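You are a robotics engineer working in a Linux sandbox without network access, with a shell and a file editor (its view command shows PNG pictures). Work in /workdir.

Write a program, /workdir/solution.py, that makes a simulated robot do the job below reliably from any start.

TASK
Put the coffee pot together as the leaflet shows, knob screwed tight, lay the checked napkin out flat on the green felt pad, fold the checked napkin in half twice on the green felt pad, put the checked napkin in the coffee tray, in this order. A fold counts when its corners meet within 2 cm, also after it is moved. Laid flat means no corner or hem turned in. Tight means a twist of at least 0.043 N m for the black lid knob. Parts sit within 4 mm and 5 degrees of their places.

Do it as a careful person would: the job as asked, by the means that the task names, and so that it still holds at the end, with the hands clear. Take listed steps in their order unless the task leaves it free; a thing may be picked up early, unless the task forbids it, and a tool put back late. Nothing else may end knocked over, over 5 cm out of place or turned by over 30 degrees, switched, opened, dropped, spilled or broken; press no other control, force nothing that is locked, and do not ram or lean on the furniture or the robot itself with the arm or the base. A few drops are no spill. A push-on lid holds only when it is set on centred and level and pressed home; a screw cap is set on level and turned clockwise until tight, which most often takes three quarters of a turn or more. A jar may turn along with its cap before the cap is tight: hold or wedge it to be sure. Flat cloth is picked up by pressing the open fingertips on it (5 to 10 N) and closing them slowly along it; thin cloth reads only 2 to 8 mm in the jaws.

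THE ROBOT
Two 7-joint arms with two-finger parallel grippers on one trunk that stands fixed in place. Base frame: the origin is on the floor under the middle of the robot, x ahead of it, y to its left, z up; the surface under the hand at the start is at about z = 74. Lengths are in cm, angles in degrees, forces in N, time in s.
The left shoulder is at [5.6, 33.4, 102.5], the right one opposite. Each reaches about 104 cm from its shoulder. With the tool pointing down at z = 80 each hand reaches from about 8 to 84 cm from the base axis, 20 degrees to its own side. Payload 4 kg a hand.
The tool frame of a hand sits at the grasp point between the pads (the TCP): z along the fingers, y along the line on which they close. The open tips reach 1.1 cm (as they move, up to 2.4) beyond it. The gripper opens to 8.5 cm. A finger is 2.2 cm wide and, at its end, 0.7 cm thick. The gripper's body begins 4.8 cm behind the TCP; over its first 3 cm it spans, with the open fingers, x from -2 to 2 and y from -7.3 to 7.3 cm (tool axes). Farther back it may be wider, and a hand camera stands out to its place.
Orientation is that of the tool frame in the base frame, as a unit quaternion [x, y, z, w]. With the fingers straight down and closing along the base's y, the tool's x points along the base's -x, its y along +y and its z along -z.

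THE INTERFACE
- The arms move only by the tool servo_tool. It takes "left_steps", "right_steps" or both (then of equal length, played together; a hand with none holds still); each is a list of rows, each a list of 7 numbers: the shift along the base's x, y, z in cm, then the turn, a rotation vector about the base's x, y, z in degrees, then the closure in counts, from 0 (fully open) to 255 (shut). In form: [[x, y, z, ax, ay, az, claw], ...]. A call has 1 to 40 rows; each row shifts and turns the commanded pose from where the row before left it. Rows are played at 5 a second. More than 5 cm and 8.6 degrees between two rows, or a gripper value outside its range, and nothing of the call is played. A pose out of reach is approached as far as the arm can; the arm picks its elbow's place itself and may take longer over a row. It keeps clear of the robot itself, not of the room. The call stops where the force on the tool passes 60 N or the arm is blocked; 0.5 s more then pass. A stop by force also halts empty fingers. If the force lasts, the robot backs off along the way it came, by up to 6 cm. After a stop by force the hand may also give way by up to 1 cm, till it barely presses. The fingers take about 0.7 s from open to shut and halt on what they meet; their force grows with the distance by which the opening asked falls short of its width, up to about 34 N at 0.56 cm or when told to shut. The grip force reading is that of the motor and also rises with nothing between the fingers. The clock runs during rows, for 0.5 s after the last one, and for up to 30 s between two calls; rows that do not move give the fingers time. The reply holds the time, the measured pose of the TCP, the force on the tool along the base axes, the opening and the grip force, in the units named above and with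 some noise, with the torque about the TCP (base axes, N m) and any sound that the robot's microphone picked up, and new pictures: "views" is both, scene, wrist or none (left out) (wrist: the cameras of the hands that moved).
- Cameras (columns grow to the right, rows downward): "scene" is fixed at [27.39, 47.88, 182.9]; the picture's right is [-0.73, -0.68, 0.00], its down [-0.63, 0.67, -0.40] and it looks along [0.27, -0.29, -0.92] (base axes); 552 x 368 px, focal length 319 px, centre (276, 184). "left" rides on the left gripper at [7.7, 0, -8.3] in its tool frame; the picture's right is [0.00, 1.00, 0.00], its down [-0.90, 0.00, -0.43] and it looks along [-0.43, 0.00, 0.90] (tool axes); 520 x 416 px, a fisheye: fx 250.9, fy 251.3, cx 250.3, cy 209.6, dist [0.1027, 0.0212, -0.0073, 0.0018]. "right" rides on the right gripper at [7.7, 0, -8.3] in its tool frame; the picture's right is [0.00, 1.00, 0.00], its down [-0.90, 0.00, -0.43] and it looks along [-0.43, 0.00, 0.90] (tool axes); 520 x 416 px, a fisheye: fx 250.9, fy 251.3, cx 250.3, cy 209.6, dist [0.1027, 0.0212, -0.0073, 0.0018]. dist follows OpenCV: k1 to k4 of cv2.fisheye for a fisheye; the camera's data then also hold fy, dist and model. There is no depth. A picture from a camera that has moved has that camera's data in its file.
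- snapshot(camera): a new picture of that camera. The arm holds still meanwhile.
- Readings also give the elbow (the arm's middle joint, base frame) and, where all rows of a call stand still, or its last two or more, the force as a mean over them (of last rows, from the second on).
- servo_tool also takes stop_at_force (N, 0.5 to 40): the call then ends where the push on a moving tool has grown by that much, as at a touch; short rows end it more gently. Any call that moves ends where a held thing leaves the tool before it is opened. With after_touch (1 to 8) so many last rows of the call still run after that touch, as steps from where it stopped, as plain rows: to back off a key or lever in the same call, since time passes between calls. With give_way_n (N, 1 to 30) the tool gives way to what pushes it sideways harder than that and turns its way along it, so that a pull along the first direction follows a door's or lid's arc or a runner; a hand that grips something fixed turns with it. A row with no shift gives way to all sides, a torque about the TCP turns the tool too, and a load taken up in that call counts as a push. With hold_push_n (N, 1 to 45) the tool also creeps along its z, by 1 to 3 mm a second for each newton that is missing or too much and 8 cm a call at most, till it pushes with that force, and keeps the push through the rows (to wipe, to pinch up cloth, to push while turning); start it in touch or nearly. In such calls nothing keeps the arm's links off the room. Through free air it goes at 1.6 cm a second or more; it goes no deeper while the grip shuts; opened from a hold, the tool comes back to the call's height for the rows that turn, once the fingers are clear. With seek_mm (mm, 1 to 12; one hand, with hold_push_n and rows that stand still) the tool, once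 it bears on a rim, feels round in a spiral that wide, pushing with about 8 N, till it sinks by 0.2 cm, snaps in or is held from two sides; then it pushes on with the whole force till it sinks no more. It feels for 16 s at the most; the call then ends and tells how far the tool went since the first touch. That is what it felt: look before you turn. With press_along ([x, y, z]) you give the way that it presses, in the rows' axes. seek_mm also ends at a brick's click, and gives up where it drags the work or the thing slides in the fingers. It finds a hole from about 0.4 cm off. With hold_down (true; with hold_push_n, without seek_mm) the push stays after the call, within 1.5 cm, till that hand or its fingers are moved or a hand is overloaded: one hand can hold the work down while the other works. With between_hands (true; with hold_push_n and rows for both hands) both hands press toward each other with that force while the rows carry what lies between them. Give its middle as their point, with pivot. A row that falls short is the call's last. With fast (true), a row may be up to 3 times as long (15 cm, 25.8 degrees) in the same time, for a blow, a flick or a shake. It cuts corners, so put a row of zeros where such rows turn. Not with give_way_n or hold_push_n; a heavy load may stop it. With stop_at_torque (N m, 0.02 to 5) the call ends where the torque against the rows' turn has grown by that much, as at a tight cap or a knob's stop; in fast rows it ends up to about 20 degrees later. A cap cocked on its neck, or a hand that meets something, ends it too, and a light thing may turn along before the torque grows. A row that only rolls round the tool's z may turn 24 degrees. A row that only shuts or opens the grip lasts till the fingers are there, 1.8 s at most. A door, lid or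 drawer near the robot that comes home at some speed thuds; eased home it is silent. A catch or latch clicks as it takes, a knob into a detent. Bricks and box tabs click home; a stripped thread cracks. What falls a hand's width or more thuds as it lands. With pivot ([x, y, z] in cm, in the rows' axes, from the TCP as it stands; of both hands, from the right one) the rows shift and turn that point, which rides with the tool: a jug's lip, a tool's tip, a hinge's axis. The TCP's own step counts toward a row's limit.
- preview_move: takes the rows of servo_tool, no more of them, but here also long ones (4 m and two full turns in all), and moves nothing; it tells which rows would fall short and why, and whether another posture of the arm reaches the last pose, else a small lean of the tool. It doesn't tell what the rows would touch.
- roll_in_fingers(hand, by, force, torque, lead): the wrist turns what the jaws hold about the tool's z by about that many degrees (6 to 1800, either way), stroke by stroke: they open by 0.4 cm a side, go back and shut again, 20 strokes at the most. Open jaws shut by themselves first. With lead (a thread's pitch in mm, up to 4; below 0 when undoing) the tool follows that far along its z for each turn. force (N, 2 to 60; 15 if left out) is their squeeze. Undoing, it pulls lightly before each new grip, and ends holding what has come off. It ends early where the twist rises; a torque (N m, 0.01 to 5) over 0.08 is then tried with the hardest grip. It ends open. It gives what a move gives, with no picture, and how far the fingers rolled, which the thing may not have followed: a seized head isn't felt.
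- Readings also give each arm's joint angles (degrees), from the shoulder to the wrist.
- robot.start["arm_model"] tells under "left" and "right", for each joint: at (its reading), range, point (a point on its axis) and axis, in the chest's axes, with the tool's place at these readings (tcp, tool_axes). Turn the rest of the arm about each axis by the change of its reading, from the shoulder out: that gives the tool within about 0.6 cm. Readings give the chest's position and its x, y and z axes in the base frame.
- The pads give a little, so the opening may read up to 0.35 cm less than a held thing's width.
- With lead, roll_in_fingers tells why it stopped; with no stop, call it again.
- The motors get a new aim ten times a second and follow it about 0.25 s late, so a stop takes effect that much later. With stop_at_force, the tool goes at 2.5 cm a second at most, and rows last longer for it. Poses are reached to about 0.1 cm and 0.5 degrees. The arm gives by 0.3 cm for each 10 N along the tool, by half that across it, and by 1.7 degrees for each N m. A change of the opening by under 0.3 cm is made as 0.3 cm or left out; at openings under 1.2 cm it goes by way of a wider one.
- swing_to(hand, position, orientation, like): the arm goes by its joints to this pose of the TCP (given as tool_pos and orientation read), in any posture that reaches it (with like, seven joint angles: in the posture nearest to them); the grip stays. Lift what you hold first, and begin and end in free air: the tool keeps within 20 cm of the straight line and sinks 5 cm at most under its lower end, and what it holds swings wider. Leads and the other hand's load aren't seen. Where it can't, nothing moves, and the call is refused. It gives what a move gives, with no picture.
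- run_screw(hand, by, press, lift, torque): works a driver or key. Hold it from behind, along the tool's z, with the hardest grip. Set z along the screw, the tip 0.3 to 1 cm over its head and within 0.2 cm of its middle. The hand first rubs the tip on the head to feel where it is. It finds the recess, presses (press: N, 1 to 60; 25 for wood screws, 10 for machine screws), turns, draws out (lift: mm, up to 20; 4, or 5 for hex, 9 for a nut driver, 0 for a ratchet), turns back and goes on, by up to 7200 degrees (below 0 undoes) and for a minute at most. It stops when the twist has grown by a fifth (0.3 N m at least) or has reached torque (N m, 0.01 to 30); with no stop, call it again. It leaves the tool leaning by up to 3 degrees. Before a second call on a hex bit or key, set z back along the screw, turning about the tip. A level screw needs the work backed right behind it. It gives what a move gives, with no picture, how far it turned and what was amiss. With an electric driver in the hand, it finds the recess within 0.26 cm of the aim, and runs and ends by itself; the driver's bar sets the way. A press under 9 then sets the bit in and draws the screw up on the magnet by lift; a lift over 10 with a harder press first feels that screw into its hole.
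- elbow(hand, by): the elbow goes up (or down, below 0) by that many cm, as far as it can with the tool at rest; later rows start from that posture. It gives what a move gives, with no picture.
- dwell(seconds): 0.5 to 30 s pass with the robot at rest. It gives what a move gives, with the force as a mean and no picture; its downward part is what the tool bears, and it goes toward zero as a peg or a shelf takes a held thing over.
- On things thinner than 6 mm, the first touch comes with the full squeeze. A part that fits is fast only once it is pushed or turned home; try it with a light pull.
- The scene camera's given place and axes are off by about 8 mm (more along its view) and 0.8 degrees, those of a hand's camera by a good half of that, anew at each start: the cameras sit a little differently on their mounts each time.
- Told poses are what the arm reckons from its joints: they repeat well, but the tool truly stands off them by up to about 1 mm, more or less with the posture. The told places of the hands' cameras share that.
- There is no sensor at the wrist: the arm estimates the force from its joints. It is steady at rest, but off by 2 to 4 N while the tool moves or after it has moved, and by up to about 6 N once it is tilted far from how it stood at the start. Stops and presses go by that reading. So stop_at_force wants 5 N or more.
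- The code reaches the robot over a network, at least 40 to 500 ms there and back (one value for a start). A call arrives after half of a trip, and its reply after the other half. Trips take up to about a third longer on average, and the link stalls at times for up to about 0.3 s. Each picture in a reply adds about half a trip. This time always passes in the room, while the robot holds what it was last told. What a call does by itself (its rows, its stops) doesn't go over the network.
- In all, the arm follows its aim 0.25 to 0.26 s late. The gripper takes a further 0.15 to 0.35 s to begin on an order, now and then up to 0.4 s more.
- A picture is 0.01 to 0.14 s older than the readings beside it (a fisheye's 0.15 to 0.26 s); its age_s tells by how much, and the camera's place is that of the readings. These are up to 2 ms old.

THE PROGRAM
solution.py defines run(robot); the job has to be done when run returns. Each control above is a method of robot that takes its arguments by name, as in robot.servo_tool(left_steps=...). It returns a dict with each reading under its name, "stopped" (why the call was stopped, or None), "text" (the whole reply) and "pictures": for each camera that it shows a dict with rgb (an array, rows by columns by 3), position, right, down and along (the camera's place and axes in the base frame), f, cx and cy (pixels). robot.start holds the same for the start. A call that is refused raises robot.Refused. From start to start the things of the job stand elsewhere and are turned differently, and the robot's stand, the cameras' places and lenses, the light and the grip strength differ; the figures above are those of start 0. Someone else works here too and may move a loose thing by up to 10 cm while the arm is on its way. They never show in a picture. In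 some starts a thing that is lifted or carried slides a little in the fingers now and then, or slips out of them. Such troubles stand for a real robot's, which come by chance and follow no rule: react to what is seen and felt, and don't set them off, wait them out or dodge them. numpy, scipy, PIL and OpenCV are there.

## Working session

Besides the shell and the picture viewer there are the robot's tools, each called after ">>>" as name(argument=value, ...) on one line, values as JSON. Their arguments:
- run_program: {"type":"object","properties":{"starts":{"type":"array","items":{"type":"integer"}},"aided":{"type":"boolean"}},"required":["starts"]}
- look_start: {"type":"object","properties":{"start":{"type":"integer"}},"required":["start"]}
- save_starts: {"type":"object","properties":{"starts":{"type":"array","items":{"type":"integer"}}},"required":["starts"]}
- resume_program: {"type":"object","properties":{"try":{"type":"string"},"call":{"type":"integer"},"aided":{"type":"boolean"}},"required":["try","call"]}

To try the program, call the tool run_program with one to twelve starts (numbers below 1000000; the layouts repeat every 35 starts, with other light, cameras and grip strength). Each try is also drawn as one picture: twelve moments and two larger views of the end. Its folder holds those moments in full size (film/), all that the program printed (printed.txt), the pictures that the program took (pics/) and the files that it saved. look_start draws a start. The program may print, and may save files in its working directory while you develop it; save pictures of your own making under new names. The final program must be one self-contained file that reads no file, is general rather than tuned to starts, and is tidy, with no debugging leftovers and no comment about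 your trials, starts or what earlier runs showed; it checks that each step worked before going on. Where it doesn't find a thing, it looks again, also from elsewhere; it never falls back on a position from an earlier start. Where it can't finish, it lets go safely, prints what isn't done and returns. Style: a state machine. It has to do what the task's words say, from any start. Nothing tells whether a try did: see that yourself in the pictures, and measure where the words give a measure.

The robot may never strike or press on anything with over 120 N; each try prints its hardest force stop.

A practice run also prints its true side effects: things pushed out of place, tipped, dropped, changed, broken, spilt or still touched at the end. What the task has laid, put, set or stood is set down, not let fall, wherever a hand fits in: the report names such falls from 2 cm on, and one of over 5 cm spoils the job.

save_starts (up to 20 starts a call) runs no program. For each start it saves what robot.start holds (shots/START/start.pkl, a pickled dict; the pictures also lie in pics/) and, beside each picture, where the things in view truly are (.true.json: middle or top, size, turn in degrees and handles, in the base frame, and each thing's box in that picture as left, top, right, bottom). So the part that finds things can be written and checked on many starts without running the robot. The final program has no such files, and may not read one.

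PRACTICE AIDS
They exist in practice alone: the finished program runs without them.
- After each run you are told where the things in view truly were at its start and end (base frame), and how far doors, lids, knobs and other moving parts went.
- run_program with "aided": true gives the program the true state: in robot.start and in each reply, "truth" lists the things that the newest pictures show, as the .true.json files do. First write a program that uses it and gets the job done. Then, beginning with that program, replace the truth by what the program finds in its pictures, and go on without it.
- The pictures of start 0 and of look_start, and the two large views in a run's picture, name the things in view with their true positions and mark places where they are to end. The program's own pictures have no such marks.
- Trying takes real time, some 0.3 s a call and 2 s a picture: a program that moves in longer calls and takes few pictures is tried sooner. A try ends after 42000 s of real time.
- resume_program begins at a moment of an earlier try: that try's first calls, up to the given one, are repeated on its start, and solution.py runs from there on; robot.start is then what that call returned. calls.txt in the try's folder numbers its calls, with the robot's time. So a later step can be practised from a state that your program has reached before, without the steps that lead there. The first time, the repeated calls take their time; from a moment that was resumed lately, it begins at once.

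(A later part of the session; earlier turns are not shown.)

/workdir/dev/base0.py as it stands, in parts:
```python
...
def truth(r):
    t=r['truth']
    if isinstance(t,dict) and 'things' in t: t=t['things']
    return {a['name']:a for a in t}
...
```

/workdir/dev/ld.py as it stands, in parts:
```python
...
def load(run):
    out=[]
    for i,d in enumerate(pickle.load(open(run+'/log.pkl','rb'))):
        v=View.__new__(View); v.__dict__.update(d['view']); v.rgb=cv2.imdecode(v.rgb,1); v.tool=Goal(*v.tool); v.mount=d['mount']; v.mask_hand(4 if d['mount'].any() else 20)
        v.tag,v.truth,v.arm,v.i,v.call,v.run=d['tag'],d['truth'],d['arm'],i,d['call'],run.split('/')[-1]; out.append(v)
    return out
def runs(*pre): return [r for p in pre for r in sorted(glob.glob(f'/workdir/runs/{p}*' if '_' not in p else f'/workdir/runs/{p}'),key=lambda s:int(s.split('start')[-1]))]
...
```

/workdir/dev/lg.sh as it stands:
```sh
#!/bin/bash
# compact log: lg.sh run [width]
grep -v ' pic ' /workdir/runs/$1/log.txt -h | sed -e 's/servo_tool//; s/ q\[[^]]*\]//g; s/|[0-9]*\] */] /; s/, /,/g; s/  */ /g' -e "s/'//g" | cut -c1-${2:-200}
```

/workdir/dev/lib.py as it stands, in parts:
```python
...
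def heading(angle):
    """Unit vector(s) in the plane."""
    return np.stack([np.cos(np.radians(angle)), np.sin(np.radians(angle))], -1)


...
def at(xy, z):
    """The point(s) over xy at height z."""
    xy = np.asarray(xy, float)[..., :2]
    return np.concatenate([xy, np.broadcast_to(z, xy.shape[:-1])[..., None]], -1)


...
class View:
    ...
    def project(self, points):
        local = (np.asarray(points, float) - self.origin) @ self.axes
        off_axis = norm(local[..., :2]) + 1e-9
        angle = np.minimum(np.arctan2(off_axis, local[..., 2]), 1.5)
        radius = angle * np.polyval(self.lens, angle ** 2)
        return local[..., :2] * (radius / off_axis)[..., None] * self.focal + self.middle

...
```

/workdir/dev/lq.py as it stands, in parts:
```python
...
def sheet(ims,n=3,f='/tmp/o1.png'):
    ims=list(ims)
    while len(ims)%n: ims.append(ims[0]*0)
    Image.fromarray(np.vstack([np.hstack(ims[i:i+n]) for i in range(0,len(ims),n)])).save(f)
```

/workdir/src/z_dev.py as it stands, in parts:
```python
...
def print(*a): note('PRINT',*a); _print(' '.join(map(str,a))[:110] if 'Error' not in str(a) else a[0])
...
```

```bash
cd /workdir; cat src/c_arm.py; cat src/e_parts.py
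```

```text
# ---------------------------------------------------------------- arms

WRIST_AND_CAMERA = np.concatenate([box_points((5.0, 10.3), (-2.5, 2.5), (-13.0, -7.0)),
                                   box_points((4.0, 8.0), (-4.5, 4.5), (-22.0, -15.0))]
                                  + [at(4.6 * heading(np.arange(0, 360, 45)), z) for z in range(-35, -10, 4)])


class Trouble(Exception):
    """A step did not go as planned."""


class Spoilt(Exception):
    """The napkin is in disorder, and has to be laid out anew."""


def counts(gap):
    return float(np.clip(255 * (1 - gap / OPEN), 0, 255))


class Arm:
    """One arm's latest readings, and what it can reach."""

    def __init__(self, name, start):
        self.name = name
        self.side = 1 if name == "left" else -1
        model = start["arm_model"][name]
        joints = np.array(model["point"], float)
        self.shoulder = np.array(start["chest position"]) + at(joints[0], joints[1][2])
        self.upper, self.fore = norm(joints[3] - joints[1]), norm(joints[5] - joints[3])
        self.hand = norm(np.array(model["tcp"]) - joints[5])
        self.mount = np.zeros(6)
        self.read(start)
        self.asked_gap = self.gap if start[name + "_grip_force"] < 5 else SHUT

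    def read(self, reply):
        self.pos = np.array(reply[self.name + "_tool_pos"], float)
        self.axes = Rotation.from_quat(reply[self.name + "_orientation"]).as_matrix()
        self.force = np.array(reply[self.name + "_contact_force"], float)
        self.torque = np.array(reply[self.name + "_torque"], float)
        self.gap = reply[self.name + "_finger_gap"]
        self.joints = np.array(reply[self.name + "_joint angles"], float)

    @property
    def goal(self):
        return Goal(self.pos, self.axes, self.asked_gap)

    @property
    def fingertips(self):
        return self.pos + tip_length(self.gap) * self.axes[:, 2]

    def outward(self, point):
        return unit(np.asarray(point)[:2] - self.shoulder[:2])

    def unwound(self, yaw, pos, lean=(0.0, 0.0)):
        """The same yaw, within the half turn that the wrist has on either side."""
        axes = attitude(0.0, lean)
        elbow, wrist = self.forearm(Goal(at(pos, pos[2] if len(pos) > 2 else TABLE), axes))
        middle = -bearing((wrist - elbow) @ axes)
        return middle + wrap(yaw - middle)

    def forearm(self, goal):
        """Where elbow and wrist are at the goal, with the elbow up."""
        wrist = goal.pos - self.hand * goal.axes[:, 2]
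        span = wrist - self.shoulder
        along = (norm(span) ** 2 + self.upper ** 2 - self.fore ** 2) / (2 * norm(span))
        lift = np.cross(unit(span), unit(np.cross(UP, span)))
        return self.shoulder + along * unit(span) + np.sqrt(max(self.upper ** 2 - along ** 2, 0)) * lift, wrist

    def posture(self, goal):
        """The joint angles at the goal, with the elbow up."""
        elbow, wrist = self.forearm(goal)
        upper, fore, tool = unit(elbow - self.shoulder), unit(wrist - elbow), goal.axes[:, 2]
        out = at(self.outward(wrist), 0)
        left = np.cross(UP, out)
        pitches = [bearing([link[2], link @ out]) % 360 for link in (upper, fore)]
        twists = -self.side * np.array([bearing(out), -bearing([tool @ np.cross(left, fore), tool @ left]), bearing(fore @ goal.axes)])
        return [twists[0], wrap(pitches[0]), 0, wrap(pitches[1] - pitches[0]), twists[1], np.degrees(np.arccos(tool @ fore)), twists[2]]

    def slack(self, goal):
        """Margin to the arm's nearest limit; 3 degrees count as 1 cm."""
        elbow, wrist = self.forearm(goal)
        span = wrist - self.shoulder
        forearm = unit(wrist - elbow) @ goal.axes
        bend, roll = np.degrees(np.arccos(np.clip(forearm[2], -1, 1))), abs(bearing(forearm))
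        return min(self.upper + self.fore - 0.5 - norm(span), norm(span) - 25, norm(span[:2]) - 18,
                   (113 - bend) / 3, (bend - 12) / 3, (165 - roll) / 3)

    def outline(self, goal, load=None):
        """Points on forearm and hand at the goal, and on the load, which is given in the tool frame."""
        local = np.concatenate(gripper_solids(goal.gap) + [WRIST_AND_CAMERA] + ([] if load is None else [load]))
        forearm = np.linspace(*self.forearm(goal), 7)[:, None] + 4.5 * np.r_[np.eye(3), -np.eye(3)]
        return np.r_[goal.pos + local @ goal.axes.T, forearm.reshape(-1, 3)]

    def within_reach(self, goal):
        """The goal, drawn in toward the shoulder if the arm is too short for it."""
        span = goal.pos - self.hand * goal.axes[:, 2] - self.shoulder
        level = np.sqrt(max((self.upper + self.fore - 1.0) ** 2 - span[2] ** 2, 0))
        return goal._replace(pos=goal.pos - at(unit(span[:2]), 0) * max(norm(span[:2]) - level, 0))


def goals_between(arm, start, goal, count):
    """Even steps from one full goal to another, turning the way that the wrist allows."""
    ends = []
    for end in (start, goal):
        yaw, lean = yaw_and_lean(end.axes)
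        ends.append(np.r_[end.pos, arm.unwound(yaw, end.pos, lean), lean, end.gap])
    return [Goal(step[:3], attitude(step[3], step[4:6]), step[6]) for step in np.linspace(*ends, count + 1)]


def rows_between(arm, start, goal, count):
    return [[*map(float, then.pos - now.pos), *map(float, rotvec_of(then.axes @ now.axes.T)), counts(then.gap)]
            for now, then in itertools.pairwise(goals_between(arm, start, goal, count))]


def room_between(goals):
    """The room between the two arms at {arm: goal}, beyond what the robot keeps between its links."""
    if len(goals) < 2:
        return np.inf
    hands = [arm.outline(goal)[::2] for arm, goal in goals.items()]
    links = [np.concatenate([np.linspace(*ends, 12) for ends in itertools.pairwise(
        [arm.shoulder, *arm.forearm(goal), goal.pos - 14 * goal.axes[:, 2]])]) for arm, goal in goals.items()]
    return min(norm(hands[0][:, None] - hands[1]).min() - 2.3, norm(links[0][:, None] - links[1]).min() - 15)


class Room:
    """Where things were last seen, and how the napkin looked when it lay flat.

    The hands must keep clear of posts (upright cylinders), the leaflet and the tray's walls.
    """

    def __init__(self):
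        self.pad = self.tray = self.napkin = self.flat = None
        self.posts = {}

    def ground(self, xy):
        return PAD_TOP if self.pad.beyond(xy) < 0 else TRAY_FLOOR if self.tray.beyond(xy) < 0 else TABLE

    def clearance(self, points, ignore=()):
        least = 10.0
        for name, posts in self.posts.items():
            for xy, radius, top in () if name in ignore else posts:
                aside, above = norm(points[:, :2] - xy[:2]) - radius, points[:, 2] - top
                least = min(least, np.maximum(aside, above).min())
        if self.pad is not None:
            x, y, z = (points - at(self.pad.centre, TABLE)).T
            least = min(least, np.max([25 + 0.35 * z - x, np.abs(y - 18) - 30, z - 27], 0).min())
        if self.tray is not None and "tray" not in ignore:
            least = min(least, np.maximum(np.abs(self.tray.beyond(points) + 0.3) - 0.3, points[:, 2] - TRAY_RIM).min())
        return least


class Rig:
    """The robot's controls, in terms of goals in the base frame."""

    def __init__(self, robot):
        self.robot = robot
        self.room = Room()
        self.left, self.right = self.arms = Arm("left", robot.start), Arm("right", robot.start)

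    def other(self, arm):
        return self.right if arm is self.left else self.left

    def call(self, control, **arguments):
        reply = getattr(self.robot, control)(**arguments)
        for arm in self.arms:
            arm.read(reply)
        return reply

    def play(self, rows, **options):
        """Plays {arm: rows}; returns why the robot stopped early, or None."""
        for first in range(0, len(next(iter(rows.values()))), 40):
            batch = {arm: own[first:first + 40] for arm, own in rows.items()}
            reply = self.call("servo_tool", **{arm.name + "_steps": own for arm, own in batch.items()}, **options)
            for arm, own in batch.items():
                arm.asked_gap = OPEN * (1 - own[-1][6] / 255)
            if reply["stopped"]:
                return reply["stopped"]
        return None

    def move(self, paths, step=4.5, rest=0, **options):
        """Leads each arm of {arm: goals} through its goals, in step; what a goal leaves out stays."""
        now = {arm: arm.goal for arm in paths}
        rows = {arm: [] for arm in paths}
        for goals in zip(*paths.values()):
            then = {arm: Goal(*(old if new is None else new for old, new in zip(now[arm], goal)))
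                    for arm, goal in zip(paths, goals)}
            trial = np.concatenate([rows_between(arm, now[arm], then[arm], 4) for arm in paths])
            count = int(4 * max(norm(trial[:, :3]).max() / step, norm(trial[:, 3:6]).max() / min(3 * step, 8))) + 1
            for arm in paths:
                rows[arm] += rows_between(arm, now[arm], then[arm], count)
            now = then
        for arm in paths:
            rows[arm] += [[0.0] * 6 + [counts(now[arm].gap)]] * rest
        stopped = self.play(rows, **options)
        if not stopped and any(norm(arm.pos - now[arm].pos) > 1.0 for arm in paths):
            return "the move fell short"
        return stopped

    def go(self, paths, **options):
        """A move that has to arrive."""
        stopped = self.move(paths, **options)
        if stopped:
            raise Trouble(stopped)

    def settle(self, arm, goal, step=1.0):
        """Ends exactly at the goal: after a push, the first move is off by what the arm gave."""
        for _ in range(3):
            self.move({arm: [goal]}, step=step, rest=1)
            if norm(arm.pos - goal.pos) < 0.12:
                break

    def route(self, arm, goal, load=None, ignore=()):
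        """Goals that lead up, across and down to the goal, as low as what stands between allows."""
        def margin(here):
            return min(self.room.clearance(arm.outline(here, load), ignore), arm.slack(here) + 2, 2.0)

        def worst(start, end):
            return min(map(margin, goals_between(arm, start, end, 5 + int(norm(end.pos - start.pos) / 3))))

        start = arm.goal
        if margin(goal) > 0.3 and arm.slack(goal) > -0.6:
            for height in min(start.pos[2], goal.pos[2]) + np.arange(0, 40, 3.0):
                first, second = (arm.within_reach(end._replace(pos=at(end.pos, max(end.pos[2], height))))
                                 for end in (start, goal))
                if (worst(first, second) > max(min(margin(start), margin(goal)) - 0.3, 0.3)
                        and worst(start, first) > min(margin(start) - 0.3, 0.5) and worst(second, goal) > 0.3):
                    return [first, second, goal]
        raise Trouble("no clear way for the %s hand" % arm.name)

    def travel(self, arm, goal, load=None, ignore=(), step=4.5):
        self.go({arm: self.route(arm, goal, load, ignore)}, step=step, rest=2)

    def look(self, arm, goal):
        self.travel(arm, arm.within_reach(goal))
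        return self.picture(arm)

    def grip(self, arm, gap):
        return self.play({arm: [[0.0] * 6 + [counts(gap)]]})

    def swing(self, arm, goal):
        """Goes by the joints to the goal, with the elbow up."""
        self.call("swing_to", hand=arm.name, position=[float(c) for c in goal.pos],
                  orientation=[float(c) for c in Rotation.from_matrix(goal.axes).as_quat()],
                  like=[float(angle) for angle in arm.posture(goal)])

    def picture(self, arm):
        return View(self.robot.snapshot(camera=arm.name)["pictures"][arm.name], arm)


def viewpoint(target, distance, yaw=0.0, lean=None):
    """A goal that shows the target in the middle of the part of the picture that the fingers leave free."""
    axes = attitude(yaw, 14 * heading(yaw) if lean is None else lean)
    sight = np.array([-np.sin(np.radians(14)), 0.0, np.cos(np.radians(14))])
    return Goal(target - axes @ (CAMERA_AT + distance * sight), axes, OPEN)


# ---------------------------------------------------------------- the parts of the pot

def paleness(rgb):
    return 0.15 * lightness(rgb) - blueness(rgb)


def darkness(rgb):
    return -0.3 * lightness(rgb)


def coolness(rgb):
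    """White enamel and bare metal are less warm than the wood and mostly lighter, but neither blue nor green."""
    return 0.5 * lightness(rgb) - 3 * np.abs(blueness(rgb) - 0.15) - 3 * np.maximum(greenness(rgb) - 0.12, 0)


def greyness(rgb):
    """Marks the least warm part of a patch: the knob with its gleam, but not its shadow."""
    warmth = 0.57 * (rgb[..., 0] + rgb[..., 1]) - rgb[..., 2]
    grey, ground = np.percentile(warmth, [6, 50])
    return np.tanh(2.8 - 6.5 * (warmth - grey) / (ground - grey + 1))


# All parts are round. Each is known by one circle, across which a feature of the colour drops outward.
# A sighting counts from the quality least on; right where the part is expected, a fainter one will do.
Ring = namedtuple("Ring", "radius height feature least")
FAINTER = 0.65
# The jaws, open by gap, take a part at this radius and this deep below its top, and then read width.
Grasp = namedtuple("Grasp", "radius depth gap width")
# seat is the height of the part's foot over the table once it is in place.
Part = namedtuple("Part", "name radius height seat ring grasp")

POT = Part("pot", 5.5, 12.0, 0.0, Ring(4.2, 12.0, paleness, 0.2), Grasp(4.4, 2.0, 3.0, 0.5))
CHAMBER = Part("filter chamber", 4.6, 8.0, 10.6, Ring(4.12, 8.0, paleness, 0.2), Grasp(4.25, 2.2, 3.0, 0.5))
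TAMPER = Part("tamper", 3.3, 5.5, 11.0, Ring(3.3, 0.15, coolness, 0.3), Grasp(0.0, 1.5, 3.2, 1.6))
SIEVE = Part("water sieve", 4.6, 1.9, 17.0, Ring(4.6, 1.9, coolness, 0.3), Grasp(4.0, 1.3, 3.2, 1.1))
LID = Part("lid", 4.6, 3.1, 18.0, Ring(4.6, 1.2, blueness, 0.22), Grasp(0.0, 0.55, 2.5, 0.55))
KNOB = Part("knob", 1.3, 2.3, 20.5, Ring(1.3, 1.6, darkness, 0.17), Grasp(0.0, 1.3, 4.5, 2.55))
# Within the chamber, the tamper shows by its bright head and by the dark gap around its disc.
TAMPER_HEAD = TAMPER._replace(ring=Ring(0.78, 5.5, lightness, 0.3))
TAMPER_DISC = TAMPER._replace(ring=Ring(3.3, 0.15, lightness, 0.25))
# An upturned knob shows its thread.
KNOB_HOLE = KNOB._replace(ring=Ring(0.3, 2.3, darkness, 0.45))
LEAFLET = (CHAMBER, TAMPER, SIEVE, LID, KNOB)
THREAD = 0.3  # how far the knob sinks as it is screwed on
STROKE = 220  # how far the wrist turns it at a time

# Two parts can come to rest at other tilts than upright. Their profiles list height, radius and whether
# the feature shows from there on. At the height of their waist the jaws can span them.
Figure = namedtuple("Figure", "feature least tilts waist profile")
FIGURES = {
    CHAMBER: Figure(blueness, 0.7, (60, 92), -0.2, [(0, 3.8, 1), (1.4, 3.9, 1), (1.41, 4.6, 1), (2.0, 4.45, 1), (5.9, 4.45, 0),
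                                                    (6.5, 4.45, 1), (7.98, 4.45, 1), (7.99, 4.12, 0), (8.0, 4.12, 0)]),
    KNOB: Figure(greyness, 0.8, (0, 90), 1.5, [(0, 0.93, 1), (0.4, 0.88, 1), (1.2, 1.27, 1), (1.9, 1.27, 1), (2.3, 0.95, 1)]),
}

Sighting = namedtuple("Sighting", "foot axis quality")


def ring_map(view, chart, ring, foot_z):
    """For each place: how well the ring fits there (up to 1), and how much of it is in sight."""
    rgb, seen = view.colours(at(chart.xy, foot_z + ring.height))
    slope = np.stack(np.gradient(chart.blur(ring.feature(rgb), 0.12), chart.cell), -1)
    slope *= (seen / (norm(slope) + 0.15))[..., None]
    reach = int(ring.radius / chart.cell) + 3
    offsets = chart.cell * (np.moveaxis(np.indices((2 * reach + 1,) * 2), 0, -1) - reach)
    inset = 0.18 if ring.feature is paleness else 0.0  # blurring spreads a thin rim inward
    band = np.exp(-0.5 * ((norm(offsets) - ring.radius + inset) / 0.12) ** 2)
    band /= band.sum()
    fit = -sum(cv2.filter2D(slope[..., k], -1, band * unit(offsets)[..., k]) for k in range(2))
    return fit, cv2.filter2D(seen.astype(np.float32), -1, band)


def face_fits(view, chart, part, foot_z):
    """For each place: whether what lies within the part's ring has the part's colour (0 to 1)."""
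    rgb, _ = view.colours(at(chart.xy, foot_z + part.ring.height))
    blue = chart.blur(blueness(rgb) > 0.17, part.ring.radius / 2)
    if part is LID:
        return np.clip(2 * blue, 0, 1)
    fits = np.clip(1.5 - 2.5 * blue, 0, 1)
    if part is SIEVE:
        brim = np.abs(norm(Chart((0, 0), part.radius, chart.cell).xy) - 4.25) < 0.12  # blue on the bare chamber
        fits *= np.clip(1.4 - 8 * cv2.filter2D(np.float32(blueness(rgb) > 0.12), -1, brim / brim.sum()), 0, 1)
    if part is KNOB:
        light = lightness(rgb)
        fits *= np.clip((chart.blur(light, 2.5) - chart.blur(light, 0.6)) / 0.3, 0, 1)
    return fits


def fit_ring(view, ring, foot):
    """Refines where an upright part stands. Quality is the share of the ring that fits; glare may widen it a little."""
    def misfit(circle, edge):
        return np.r_[norm(edge - circle[:2]) - circle[2], 0.01 * (circle[:2] - foot[:2])]

    level, outward = foot[2] + ring.height, at(heading(np.arange(0, 360, 4)), 0)
    tolerance = max(0.12, 1.3 * norm(at(foot, level) - view.origin) / view.focal[0])
    circle, bounds = at(foot, ring.radius + 0.05), (at(foot - 2, ring.radius), at(foot + 2, ring.radius + 0.12))
    for reach in (4 * tolerance, 2.5 * tolerance):
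        points = at(circle, level) + circle[2] * outward
        pixels, found = falling_edges(view, points, outward, reach, ring.feature, 0.04)
        if found.sum() < 15:
            return Sighting(foot, UP, 0.0)
        edge = view.on_plane(pixels[found], level)[:, :2]
        circle = least_squares(misfit, circle, args=(edge,), bounds=bounds, loss="soft_l1", f_scale=0.03).x
    fitting = np.abs(misfit(circle, edge)[:-2]) < tolerance
    return Sighting(at(circle, foot[2]), UP, fitting.sum() / max(view.colours(points[None])[1].sum(), 30))


def vacant(chart, part, centre, half, others):
    """The places within half of centre where the part is clear of others, given as (part, foot)."""
    apart = [norm(chart.xy - foot[:2]) > other.radius + part.radius - 1 for other, foot in others]
    return np.all([(np.abs(chart.xy - centre[:2]) <= half).all(-1), *apart], 0)


def find_part(views, part, centre, half, foot_z=TABLE, others=()):
    """The best sighting of the upright part, within half of centre and clear of others."""
    chart = Chart(centre, np.max(half) + part.ring.radius + 1, 0.15)
    total, weights = 0.0, []
    for view in views:
        fit, seen = ring_map(view, chart, part.ring, foot_z)
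        steepness = np.clip(-unit(at(chart.xy, foot_z + part.ring.height) - view.origin)[..., 2], 0, 1) ** 2
        total = total + steepness * fit * face_fits(view, chart, part, foot_z)
        weights.append(steepness * seen)
    score = total / np.maximum(sum(weights), 0.6) * vacant(chart, part, centre, half, others)
    sightings = []
    for _ in range(4):
        place, value = chart.peak(score)
        score *= norm(chart.xy - place) > 1
        view = views[np.argmax([chart.read(weight, place) for weight in weights])]
        sighting = fit_ring(view, part.ring, at(place, foot_z))
        sightings.append(sighting._replace(quality=sighting.quality * value))
    return max(sightings, key=lambda sighting: sighting.quality)


def sag_of(view, part, foot):
    """How far below the given place of its foot the part is seen."""
    ring, sags = part.ring, np.arange(-1.2, 2.0, 0.03)
    outward = at(heading(np.arange(0, 360, 5)), 0)
    centres = foot + (ring.height - sags)[:, None, None] * UP
    (inner, seen), (outer, seen_too) = (view.colours(centres + (ring.radius + out) * outward) for out in (-0.1, 0.1))
    drop = np.tanh((ring.feature(inner) - ring.feature(outer)) / 0.3) * (seen & seen_too)
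    return sags[np.argmax(drop.sum(1) / np.maximum((seen & seen_too).sum(1), 15))]


def sketch(view, chart, level, profile, foot, axis):
    """What a part that stands so would look like on a chart of the view at that level."""
    picture = np.zeros(chart.xy.shape[:2], np.float32)
    circle = at(heading(np.arange(0, 360, 15)), 0) @ np.linalg.svd([axis])[2][::-1]
    rings = [view.on_plane(view.project(foot + height * axis + radius * circle), level) for height, radius, _ in profile]
    cells = np.int32(16 * (np.array(rings)[..., 1::-1] - chart.corner[::-1]) / chart.cell)
    heights = np.array(profile)[:, 0]
    for k in np.argsort(-np.abs(heights[1:] + heights[:-1] - 2 * (view.origin - foot) @ axis)):
        cv2.fillConvexPoly(picture, cv2.convexHull(cells[k:k + 2].reshape(-1, 2)), profile[k][2], shift=4)
    return picture


def find_stance(view, part, near):
    """The best sighting of the part, upright or fallen over, around a place on the ground."""
    figure, level, cell = FIGURES[part], near[2] + part.radius, part.radius / 25
    for _ in range(2):
        patch, places, whole = (Chart(near, half * cell, cell) for half in (40.1, 20.1, 60.2))
        picture = np.float32(figure.feature(view.colours(at(whole.xy, level))[0]))
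        sightings = []
        for tilt in figure.tilts:
            for way in range(0, 360, 4) if tilt % 180 else [0]:
                axis = at(heading(tilt)[1] * heading(way), heading(tilt)[0])
                rise = max(radius * heading(tilt)[1] - height * axis[2] for height, radius, _ in figure.profile)
                foot = at(near - part.height / 2 * axis, near[2] + rise)
                template = patch.blur(sketch(view, patch, level, figure.profile, foot, axis), 0.1)
                place, quality = places.peak(cv2.matchTemplate(picture, template, cv2.TM_CCOEFF_NORMED))
                sightings.append(Sighting(foot + at(place - near[:2], 0), axis, quality))
        best = max(sightings, key=lambda sighting: sighting.quality)
        near = at(best.foot + part.height / 2 * best.axis, near[2])
    note("stance", part.name, near, best.axis, best.quality, np.array([max(s.quality for s in sightings if abs(s.axis[2] - heading(t)[0]) < .01) for t in figure.tilts]), max(s.quality for s in sightings if s.axis @ best.axis < .8))
    return best


def least_blue(views, points):
    """The blueness at the points in the view that shows least of it: only what is really there is blue in all."""
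    looks = [view.colours(points) for view in views]
    return np.nan_to_num(np.min([np.where(seen, blueness(rgb), np.inf) for rgb, seen in looks], 0), posinf=0)


def find_blue_body(views, centre, half, others):
    """The likeliest place for the chamber on its side, within half of centre and clear of others."""
    chart = Chart(centre, np.max(half), 0.4)
    blue = chart.blur(least_blue(views, at(chart.xy, TABLE + CHAMBER.radius)) > 0.17, 2)
    return at(chart.peak(blue * vacant(chart, CHAMBER, centre, half, others))[0], TABLE)


def spout_line(views, foot):
    """The direction in which the pot's spout and handle stand out."""
    directions = heading(np.arange(0, 360, 5))
    blue = least_blue(views, at(foot[:2] + directions[:, None] * np.arange(6.5, 9.1, 0.5)[:, None], foot[2] + 9))
    return directions[np.argmax(blue.mean(1).reshape(2, -1).sum(0))]
```

```bash
cd /workdir; dev/lg.sh 125_start206 230 | sed -n '/STATE appraise 1/,$p' | grep -n "" | sed -n '1,400p' | awk '/knob/{f=1} f' | head -110
```

```text
106:[226] stance knob [70.72 44.31 74. ] [0. 0. 1.] 0.99 [0.99 0.96] 0.96
107:[226] sight knob [70.71 44.32 74. ] 0.54
108:[226] STATE pick 1
109:[230] #110 |l [70.68,44.27,79.38] F[-0.1,0.4,-0.2] T0.03 g4.48 E39 
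110:[230] sight knob [73.21 41.87 74. ] 0.00
111:[230] PRINT pick: the knob is not where it was
112:[230] STATE recover 1
113:[232] #112 |l [70.69,44.29,79.44] F[-0.1,0.4,-0.2] T0.05 g5.96 E39 
114:[233] #113 |l [70.72,44.34,83.44] F[1.1,0.1,-3.4] T0.07 g5.96 E39 
115:[235] #114 |l [70.67,44.28,88.42] F[0.8,1.3,-1.8] T-0.05 g5.96 E39 
116:[235] STATE survey 1
117:[238] #115 |l [44.63,41.37,104.12] F[-0.1,1.2,-0.1] T-0.05 g8.29 E35 
118:[241] #117 |l [56.86,43.43,102.48] F[0.0,0.1,0.2] T-0.05 g8.29 E38 
119:[243] #119 |l [52.61,52.14,103.62] F[0.6,-0.3,0.8] T0.0 g8.29 E38 
120:[243] survey pot [71.17 30.15 92. ] 0.50
121:[243] survey knob [75.56 38.09 74. ] 0.34
122:[243] STATE appraise 2
123:[247] #121 |l [70.11,37.67,100.23] F[-0.9,0.3,0.4] T-0.1 g8.29 E37 
124:[247] stance knob [75.6 38.13 74. ] [0. 0. 1.] 0.99 [0.99 0.96] 0.96
125:[247] sight knob [75.61 38.14 74. ] 0.56
126:[247] STATE pick 2
127:[247] STATE fetch_out 1
128:[247] PRINT fetch_out: no clear way for the left hand
129:[247] STATE recover 2
130:[251] #123 |l [70.1,37.69,100.24] F[-0.9,0.2,0.5] T-0.11 g8.29 E37 
131:[252] #124 |l [69.07,37.62,104.17] F[2.0,0.2,-0.4] T0.0 g8.29 E37 
132:[254] #125 |l [69.12,37.61,109.07] F[1.5,0.6,0.1] T-0.17 g8.29 E37 
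133:[254] STATE inspect 1
134:[256] #126 |l [65.84,30.37,109.94] F[1.0,-0.4,0.2] T-0.09 g8.29 E35 
135:[256] inspect knob [-4.3 -4.3 20.5] 0.00 ERR [ -8.71 -12.18 20.55 0. ]
136:[256] atop [ 1.93 -4.79 21.1 ] 0.16
137:[256] STATE survey 2
138:[259] #128 |l [43.84,37.47,104.02] F[-0.5,0.3,-0.4] T-0.09 g8.29 E34 
139:[262] #130 |l [56.21,39.47,102.51] F[0.8,0.5,0.6] T-0.16 g8.29 E36 
140:[265] #132 |l [51.9,48.15,103.58] F[1.6,0.5,1.5] T0.01 g8.29 E37 
141:[269] #134 |l [47.83,9.43,104.13] F[0.0,1.2,0.0] T-0.18 g8.29 E29 
142:[269] survey pot [71.23 30.18 92. ] 0.52
143:[269] survey knob [75.69 38.16 74. ] 0.39
144:[269] STATE appraise 3
145:[274] #136 |l [70.27,37.81,100.15] F[0.9,0.4,-0.5] T-0.08 g8.29 E38 
146:[274] stance knob [75.63 38.09 74. ] [0. 0. 1.] 0.99 [0.99 0.96] 0.96
147:[274] sight knob [75.66 38.13 74. ] 0.51
148:[274] STATE pick 3
149:[274] STATE fetch_out 2
150:[274] PRINT fetch_out: no clear way for the left hand
151:[274] STATE recover 3
152:[277] #138 |l [70.27,37.8,100.17] F[0.9,0.4,-0.6] T-0.1 g8.29 E38 
153:[279] #139 |l [69.3,37.79,104.08] F[0.6,0.9,0.9] T-0.1 g8.29 E38 
154:[280] #140 |l [69.26,37.78,109.06] F[0.7,-0.9,-1.4] T0.01 g8.29 E38 
155:[283] #141 |l [48.04,41.31,108.04] F[0.6,1.1,0.3] T-0.09 g8.29 E36 
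156:[283] STATE inspect 2
157:[285] #142 |l [65.88,30.39,109.83] F[0.6,0.8,0.4] T-0.04 g8.29 E36 
158:[285] inspect knob [-4.3 -4.3 20.5] 0.00 ERR [ -8.71 -12.18 20.55 0. ]
159:[285] atop [ 1.92 -4.76 21.1 ] 0.16
160:[285] STATE survey 3
161:[289] #144 |l [47.92,43.44,104.15] F[1.7,1.1,0.8] T-0.11 g8.29 E37 
162:[291] #146 |l [60.42,45.44,102.45] F[0.5,1.0,1.8] T-0.15 g8.29 E40 
163:[294] #148 |l [56.0,54.1,103.62] F[1.7,0.4,0.2] T0.01 g8.29 E41 
164:[298] #150 |l [52.08,15.35,104.03] F[0.2,0.6,-0.2] T-0.02 g8.29 E31 
165:[298] survey pot [71.19 30.09 92. ] 0.57
166:[298] survey knob [75.61 38.12 74. ] 0.31
167:[298] STATE appraise 4
168:[302] #152 |l [70.16,37.73,100.21] F[0.1,0.4,0.1] T-0.02 g8.29 E39 
169:[302] stance knob [75.6 38.1 74. ] [0. 0. 1.] 0.99 [0.99 0.96] 0.96
170:[302] sight knob [75.66 38.12 74. ] 0.49
171:[302] STATE pick 4
172:[302] STATE fetch_out 3
173:[302] PRINT fetch_out: no clear way for the left hand
174:[302] STATE recover 4
175:[306] #154 |l [70.15,37.71,100.21] F[0.1,0.4,0.0] T0.0 g8.29 E39 
176:[307] #155 |l [69.15,37.59,104.13] F[0.1,0.4,-0.8] T-0.04 g8.29 E38 
177:[309] #156 |l [69.12,37.57,109.12] F[0.7,1.0,-0.6] T-0.01 g8.29 E38 
178:[309] STATE inspect 3
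179:[311] #157 |l [65.92,30.38,109.86] F[-0.5,0.9,0.2] T-0.09 g8.29 E36 
180:[311] inspect knob [-4.3 -4.3 20.5] -0.00 ERR [ -8.71 -12.18 20.55 0. ]
181:[311] atop [ 1.94 -4.78 21.1 ] 0.18
182:[311] STATE pick 5
183:[314] #159 |l [72.89,25.39,103.16] F[0.3,0.8,-1.0] T-0.02 g4.48 E33 
184:[317] #160 {stop_at_force: 10} |l [72.88,25.38,98.5] F[0.0,1.5,0.5] T-0.04 g4.48 E33 
185:[319] #161 |l [72.89,25.36,98.55] F[0.4,1.1,0.3] T0.01 g0.0 E33 
186:[319] PRINT pick: the jaws read 0.0 cm on the knob
187:[319] STATE recover 5
188:[320] #162 |l [72.89,25.36,98.55] F[0.4,1.1,0.5] T0.0 g1.48 E33 
189:[322] #163 |l [72.33,25.51,102.45] F[1.1,0.5,0.4] T0.03 g1.48 E33 
190:[323] #164 |l [72.38,25.49,107.41] F[0.7,-0.1,-0.7] T-0.04 g1.48 E32 
191:[323] STATE inspect 4
192:[326] #165 |l [65.73,30.33,109.93] F[0.9,0.4,0.7] T0.03 g8.51 E36 
193:[326] inspect knob [-3.92 -3.96 20.5 ] 0.00 ERR [ -8.33 -11.84 20.55 0. ]
194:[326] atop [ 1.84 -4.82 21.1 ] 0.18
195:[326] STATE pick 6
196:[328] #167 |l [72.88,25.37,103.14] F[-0.1,0.9,-0.7] T-0.05 g4.51 E32 
197:[331] #168 {stop_at_force: 10} |l [72.78,25.31,98.46] F[-0.7,0.2,0.6] T0.1 g4.51 E33 
198:[333] #169 |l [72.76,25.3,98.54] F[-0.7,0.2,0.6] T0.12 g0.0 E33 
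199:[333] PRINT pick: the jaws read 0.0 cm on the knob
200:[333] STATE recover 6
201:[334] #170 |l [72.76,25.3,98.54] F[-0.7,0.2,0.7] T0.09 g1.48 E33 
202:[336] #171 |l [72.24,25.4,102.5] F[-0.2,0.4,-1.2] T-0.02 g1.48 E33 
203:[337] #172 |l [72.3,25.39,107.43] F[-0.3,0.2,-0.6] T0.04 g1.48 E32 
204:[341] #173 |l [48.01,41.44,108.08] F[0.4,0.9,1.0] T-0.01 g8.47 E36 
205:[341] STATE inspect 5
206:[343] #174 |l [65.82,30.29,109.85] F[1.7,0.4,0.6] T-0.12 g8.47 E36 
207:[343] inspect knob [-3.89 -4. 20.5 ] 0.00 ERR [ -8.3 -11.87 20.55 0. ]
208:[343] atop [ 1.94 -4.81 21.1 ] 0.14
209:[343] STATE survey 4
210:[347] #176 |l [40.69,42.77,104.11] F[1.6,0.5,0.2] T-0.01 g8.47 E33 
211:[349] #178 |l [53.16,44.77,102.48] F[-1.2,0.7,0.5] T-0.09 g8.47 E38 
212:[352] #180 |l [48.83,53.55,103.58] F[0.8,-0.9,0.4] T0.01 g8.47 E38 
213:[356] #182 |l [44.77,14.72,104.14] F[0.6,1.9,0.2] T-0.1 g8.47 E33 
214:[356] survey pot [71.13 30.22 92. ] 0.27
215:[360] #184 |l [65.7,30.48,108.14] F[0.0,1.2,-0.8] T0.05 g8.47 E37 
```

```bash
cd /workdir/dev; cat lq.py; cat t_rm.py | head -40; cat x_22.py; cat x_asm.py; cat ../src/z_dev.py; ls ../runs/125_start206/pics | head -80 | tail -30
```

```text
"""left-hand views from an unaided run's pics, on the dev lib"""
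from ld import *
import json,os
from types import SimpleNamespace as NS
from PIL import Image
CAM=np.c_[[0,1,0],[-0.9026,0,-0.4305],[-0.4305,0,0.9026]]
def pics(run,hand='left'):
    d=glob.glob('/workdir/runs/%s'%run)[0]+'/pics/'; out={}
    for f in sorted([f for f in os.listdir(d) if f.endswith(hand+'.png')],key=lambda f:int(f.split('_')[0])):
        p=json.load(open(d+f[:-3]+'json')); p['file']=d+f; n=int(f.split('_')[0])
        if n: out[n]=p
    return out
def view(p,mount,gap=OPEN):
    p=dict(p,rgb=np.array(Image.open(p['file']).convert('RGB')))
    ax=np.c_[p['right'],p['down'],p['along']]@CAM.T
    return View(p,NS(pos=np.array(p['position'])-ax@CAMERA_AT,axes=ax,gap=gap,mount=mount))
def setup(run):
    P=pics(run); vs=[view(p,np.zeros(6)) for p in list(P.values())[:5]]
    mount,pad,mis=calibrate(vs,find_pad(vs[-1]))
    return P,mount,pad
def sheet(ims,n=3,f='/tmp/o1.png'):
    ims=list(ims)
    while len(ims)%n: ims.append(ims[0]*0)
    Image.fromarray(np.vstack([np.hstack(ims[i:i+n]) for i in range(0,len(ims),n)])).save(f)
from lq import *
start=pickle.load(open(glob.glob('/workdir/shots/*/start.pkl')[0],'rb'))
def fake(pad=(63,-4.7)):
    rig=Rig(NS(start=start)); rig.room.pad=Rectangle(np.array(pad),0,np.array([39,38.5])); rig.room.tray=Rectangle(np.array([92.,-37]),0,np.array([22.5,21]))
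    return Assembly(rig)
if __name__=='__main__':
  a=fake(); print(a.arm.shoulder,a.arm.upper,a.arm.fore,a.arm.hand,CAMERA_LEAN)
  for part,tilt in ((CHAMBER,92),(CHAMBER,60),(KNOB,90)):
    print(part.name,tilt)
    for xy in ((45,45),(55,45),(65,45),(70,50),(75.7,51),(82,50)):
        row=[]
        for way in range(0,360,30):
            axis=at(heading(tilt)[1]*heading(way),heading(tilt)[0]); a.stance=Sighting(at(xy,74+part.radius)-part.height/2*axis,axis,1)
            g=a.slanting_approach(part); row.append('%5.1f/%2.0f'%(min(map(a.arm.slack,g[1:])),norm(yaw_and_lean(g[2].axes)[1])))
        print('%4.0f'%xy[0],*row)

def run(robot):
    rig=Rig(robot); r=rig.room
    r.pad=Rectangle(np.array([62.971,-4.721]),0.134,np.array([38.805,38.344])); r.tray=Rectangle(np.array([92.,-37]),0,np.array([22.5,21])); r.napkin=r.pad.centre
    rig.left.mount=np.array([0.227, -0.368, 0.612, -0.481, 0.129, -0.332])
    a=Assembly(rig); _print('done',a.run()); a.park(rig.left)

def spread(self): keep(self.rig); self.done=4; return None
Job.spread=spread


# ---- development only
import pickle as _pk, time as _tm, traceback as _tb
_LOG=[]; _F=open('log.txt','w'); _T0=_tm.time(); TRUTH={}; _CLK=[0]
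def note(*a):
    s=' '.join(np.array2string(x,precision=2,suppress_small=True,max_line_width=300).replace('\n','') if isinstance(x,np.ndarray) else f'{x:.2f}' if isinstance(x,float) else str(x) for x in a)
    _F.write(f'[{_CLK[0]:.0f}|{_tm.time()-_T0:.0f}] '+s+'\n'); _F.flush()
class _Spy:
    def __init__(s,r):
        s._r=r; s.Refused=r.Refused; s.start=dict(r.start); s.n=0
        if 'left_tool_pos' not in s.start: s.start.update(r.dwell(seconds=.5)); s.n=1
        if 'arm_model' not in s.start: s.start['arm_model']=_MODEL
        s._truth(s.start)
    def _truth(s,r):
        t=r.get('truth')
        if isinstance(t,dict): t=t.get('things')
        for a in t or []: TRUTH[a['name']]=a
    def __getattr__(s,k):
        f=getattr(s._r,k)
        def g(**kw):
            r=f(**kw); s.n+=1; s._truth(r)
            if k!='snapshot' and 'clock' in r:
                _CLK[0]=r['clock']
                hs=[h for h in('left','right') if h+'_steps' in kw or kw.get('hand')==h] or ['left','right']
                note(f'   #{s.n}',k,{a:b for a,b in kw.items() if 'steps' not in a and a not in('orientation','like','position','hand')} or '',*[f"|{h[0]} {r[h+'_tool_pos']} F{r[h+'_contact_force']} T{r[h+'_torque'][2]} g{r[h+'_finger_gap']} q{np.round(r[h+'_joint angles']).astype(int).tolist()} E{r[h+'_elbow'][1]:.0f}" for h in hs],('STOP '+r['stopped'][:90]) if r['stopped'] else '',
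                  ' / '.join(l for l in r['text'].split('\n') if not l.startswith(('left','right','clock','chest','truth')))[:400])
            return r
        return g
_pic=Rig.picture
def _picture(s,arm):
    v=_pic(s,arm); import sys
    f=sys._getframe(1); tag=[]
    while f and len(tag)<4: tag.append(f.f_code.co_name); f=f.f_back
    d=dict(v.__dict__); d['tool']=tuple(v.tool); d.pop('free'); d['rgb']=cv2.imencode('.png',v.rgb)[1]
    _LOG.append(dict(view=d,arm=arm.name,mount=arm.mount.copy(),tag=getattr(s,'tag',None) or '<'.join(tag),truth=dict(TRUTH),call=s.robot.n)); note(f'   #{s.robot.n} pic',len(_LOG)-1,arm.name,_LOG[-1]['tag'])
    return v
Rig.picture=_picture
_NAMES={'pot':'blue enamel pot','filter chamber':'filter chamber','tamper':'coffee tamper','water sieve':'water sieve','lid':'enamel lid','knob':'black lid knob'}
def err(part,centre,arm=None):
    t=TRUTH.get(_NAMES[part.name]); return None if t is None else np.r_[(centre-t['centre'])@(np.eye(3) if arm is None else arm.axes),t['tilt']]
def _wrap(cls):
    import functools
    r=cls.run
    class C(Counter):
        def __setitem__(s,k,v): note('STATE',k,v); Counter.__setitem__(s,k,v)
    def run(s): s.visits=C(); return r(s)
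    cls.run=run
_wrap(Machine)
_print=print
def print(*a): note('PRINT',*a); _print(' '.join(map(str,a))[:110] if 'Error' not in str(a) else a[0])
_run=run
def run(robot):
    try: _run(_Spy(robot))
    except Exception: note(_tb.format_exc()); print(_tb.format_exc()[-600:])
    finally: _pk.dump(_LOG,open('log.pkl','wb')); note('end'); _F.flush()
_MODEL={'left': {'point': [[6.0, 33.0, -12.84], [5.62, 33.38, 0.0], [13.08, 41.57, 17.9], [20.69, 48.84, 36.13], [36.96, 36.12, 33.21], [45.36, 29.88, 31.55], [45.38, 29.89, 14.81]], 'tcp': [45.4, 29.91, 0.6]}, 'right': {'point': [[6.0, -33.0, -12.84], [6.3, -33.45, 0.0], [11.54, -30.74, 20.2], [15.99, -27.03, 40.44], [29.9, -12.36, 35.34], [37.18, -5.12, 32.73], [37.25, -5.12, 15.98]], 'tcp': [37.31, -5.14, 1.78]}}
def keep(rig): note('KEEP',repr(dict(pad=[np.array(a).tolist() for a in rig.room.pad],tray=[np.array(a).tolist() for a in rig.room.tray],mounts=[a.mount.tolist() for a in rig.arms],posts={k:[(np.array(p[0]).tolist(),float(p[1]),float(p[2])) for p in v] for k,v in rig.room.posts.items()})))
def report(what,shape):
    c=np.array(TRUTH.get('checked napkin',{}).get('own_corners',np.zeros((4,3)))); d=np.sort(norm(c[:,None]-c)[np.triu_indices(4,1)])
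    note(what,'gaps',d[:2] if what=='FOLD1' else d[-1],'hems',shape.hems,'miss',shape.missing,shape.waviness,c)
def NAP(): return np.array(TRUTH.get('checked napkin',{}).get('own_corners',np.zeros((4,3))))
def shot(rig,arm,what):
    rig.tag='trial'; rig.picture(arm); rig.tag=None; c=NAP(); note('TRIAL',what,[a.gap for a in rig.arms],c)
def both(rig,what,arms):
    if PICS:
        rig.tag='trial'
        for a in arms: rig.picture(a)
    rig.tag=None; note('TRIAL',what,[a.gap for a in rig.arms],NAP())
def watch(rig,what):
    if PICS>1 and what=='turn': rig.travel(rig.left, viewpoint(at(rig.right.pos, TABLE), 45, -90, 50 * heading(-90)))
    if PICS>1 and what=='hang': rig.travel(rig.left, rig.left.within_reach(viewpoint(at(rig.room.tray.centre, TABLE+8), 48, -70, 60 * heading(-70))))
    both(rig,what,rig.arms if PICS>1 else [rig.right])
PICS=globals().get('PICS',1)
074_left.json
074_left.png
077_left.json
077_left.png
081_left.json
081_left.png
091_left.json
091_left.png
094_left.json
094_left.png
096_left.json
096_left.png
099_left.json
099_left.png
103_left.json
103_left.png
113_left.json
113_left.png
115_left.json
115_left.png
118_left.json
118_left.png
121_left.json
121_left.png
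124_left.json
124_left.png
132_left.json
132_left.png
135_left.json
135_left.png
```

```bash
cd /workdir/dev; cat > /tmp/v.py <<'E'
import sys; sys.path.insert(0,'/workdir/dev')
from lq import *
V=load(runs('125_start206')[0])
for i,v in enumerate(V): 
    if i>len(V)-45: print(i,v.tag)
ap=[v for v in V if 'appraise' in v.tag][-1]; ins=[v for v in V if 'inspect' in v.tag][-1]; su=[v for v in V if 'survey' in v.tag][-3]
im=ins.rgb.copy(); 
p=ins.project(at(np.array([71.3+1.9,30.1-4.8])+1.3*heading(np.arange(0,360,30)),74+21.1+1.6))
for q in p: cv2.circle(im,tuple(np.int32(q)),1,(255,0,0),-1)
sheet([ap.rgb,im,su.rgb])
for k in ('blue enamel pot','black lid knob'): print(ap.truth[k])
E
python3 /tmp/v.py; grep KEEP ../runs/125_start206/log.txt
```

```text
27 take<pick<run<run
28 take<pick<run<run
29 offer<run<run<step
30 look<look_down_on<inspect<run
31 take<pick<run<run
32 take<pick<run<run
33 take<pick<run<run
34 offer<run<run<step
35 look<look_down_on<inspect<run
36 look<look_down_on<appraise<run
37 take<pick<run<run
38 look<survey<run<run
39 look<survey<run<run
40 look<survey<run<run
41 look<look_down_on<appraise<run
42 look<look_down_on<inspect<run
43 look<survey<run<run
44 look<survey<run<run
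45 look<survey<run<run
46 look<survey<run<run
47 look<look_down_on<appraise<run
48 look<look_down_on<inspect<run
49 look<survey<run<run
50 look<survey<run<run
51 look<survey<run<run
52 look<survey<run<run
53 look<look_down_on<appraise<run
54 look<look_down_on<inspect<run
55 look<look_down_on<inspect<run
56 look<look_down_on<inspect<run
57 look<survey<run<run
58 look<survey<run<run
59 look<survey<run<run
60 look<survey<run<run
61 look<look_down_on<survey<run
62 look<look_down_on<survey<run
63 look<look_down_on<appraise<run
64 look<look_down_on<inspect<run
65 look<survey<run<run
66 look<survey<run<run
67 look<survey<run<run
68 look<survey<run<run
69 look<look_down_on<appraise<run
70 look<look_down_on<inspect<run
{'name': 'blue enamel pot', 'centre': [71.3, 29.7, 80.0], 'size': [19.3, 11.0, 12.0], 'yaw': 93.0, 'tilt': 0, 'foot_top_z': [74.0, 86.0]}
{'name': 'black lid knob', 'centre': [75.7, 38.0, 75.1], 'size': [2.6, 2.6, 2.3], 'yaw': -136.0, 'tilt': 0, 'foot_top_z': [74.0, 76.3]}
```

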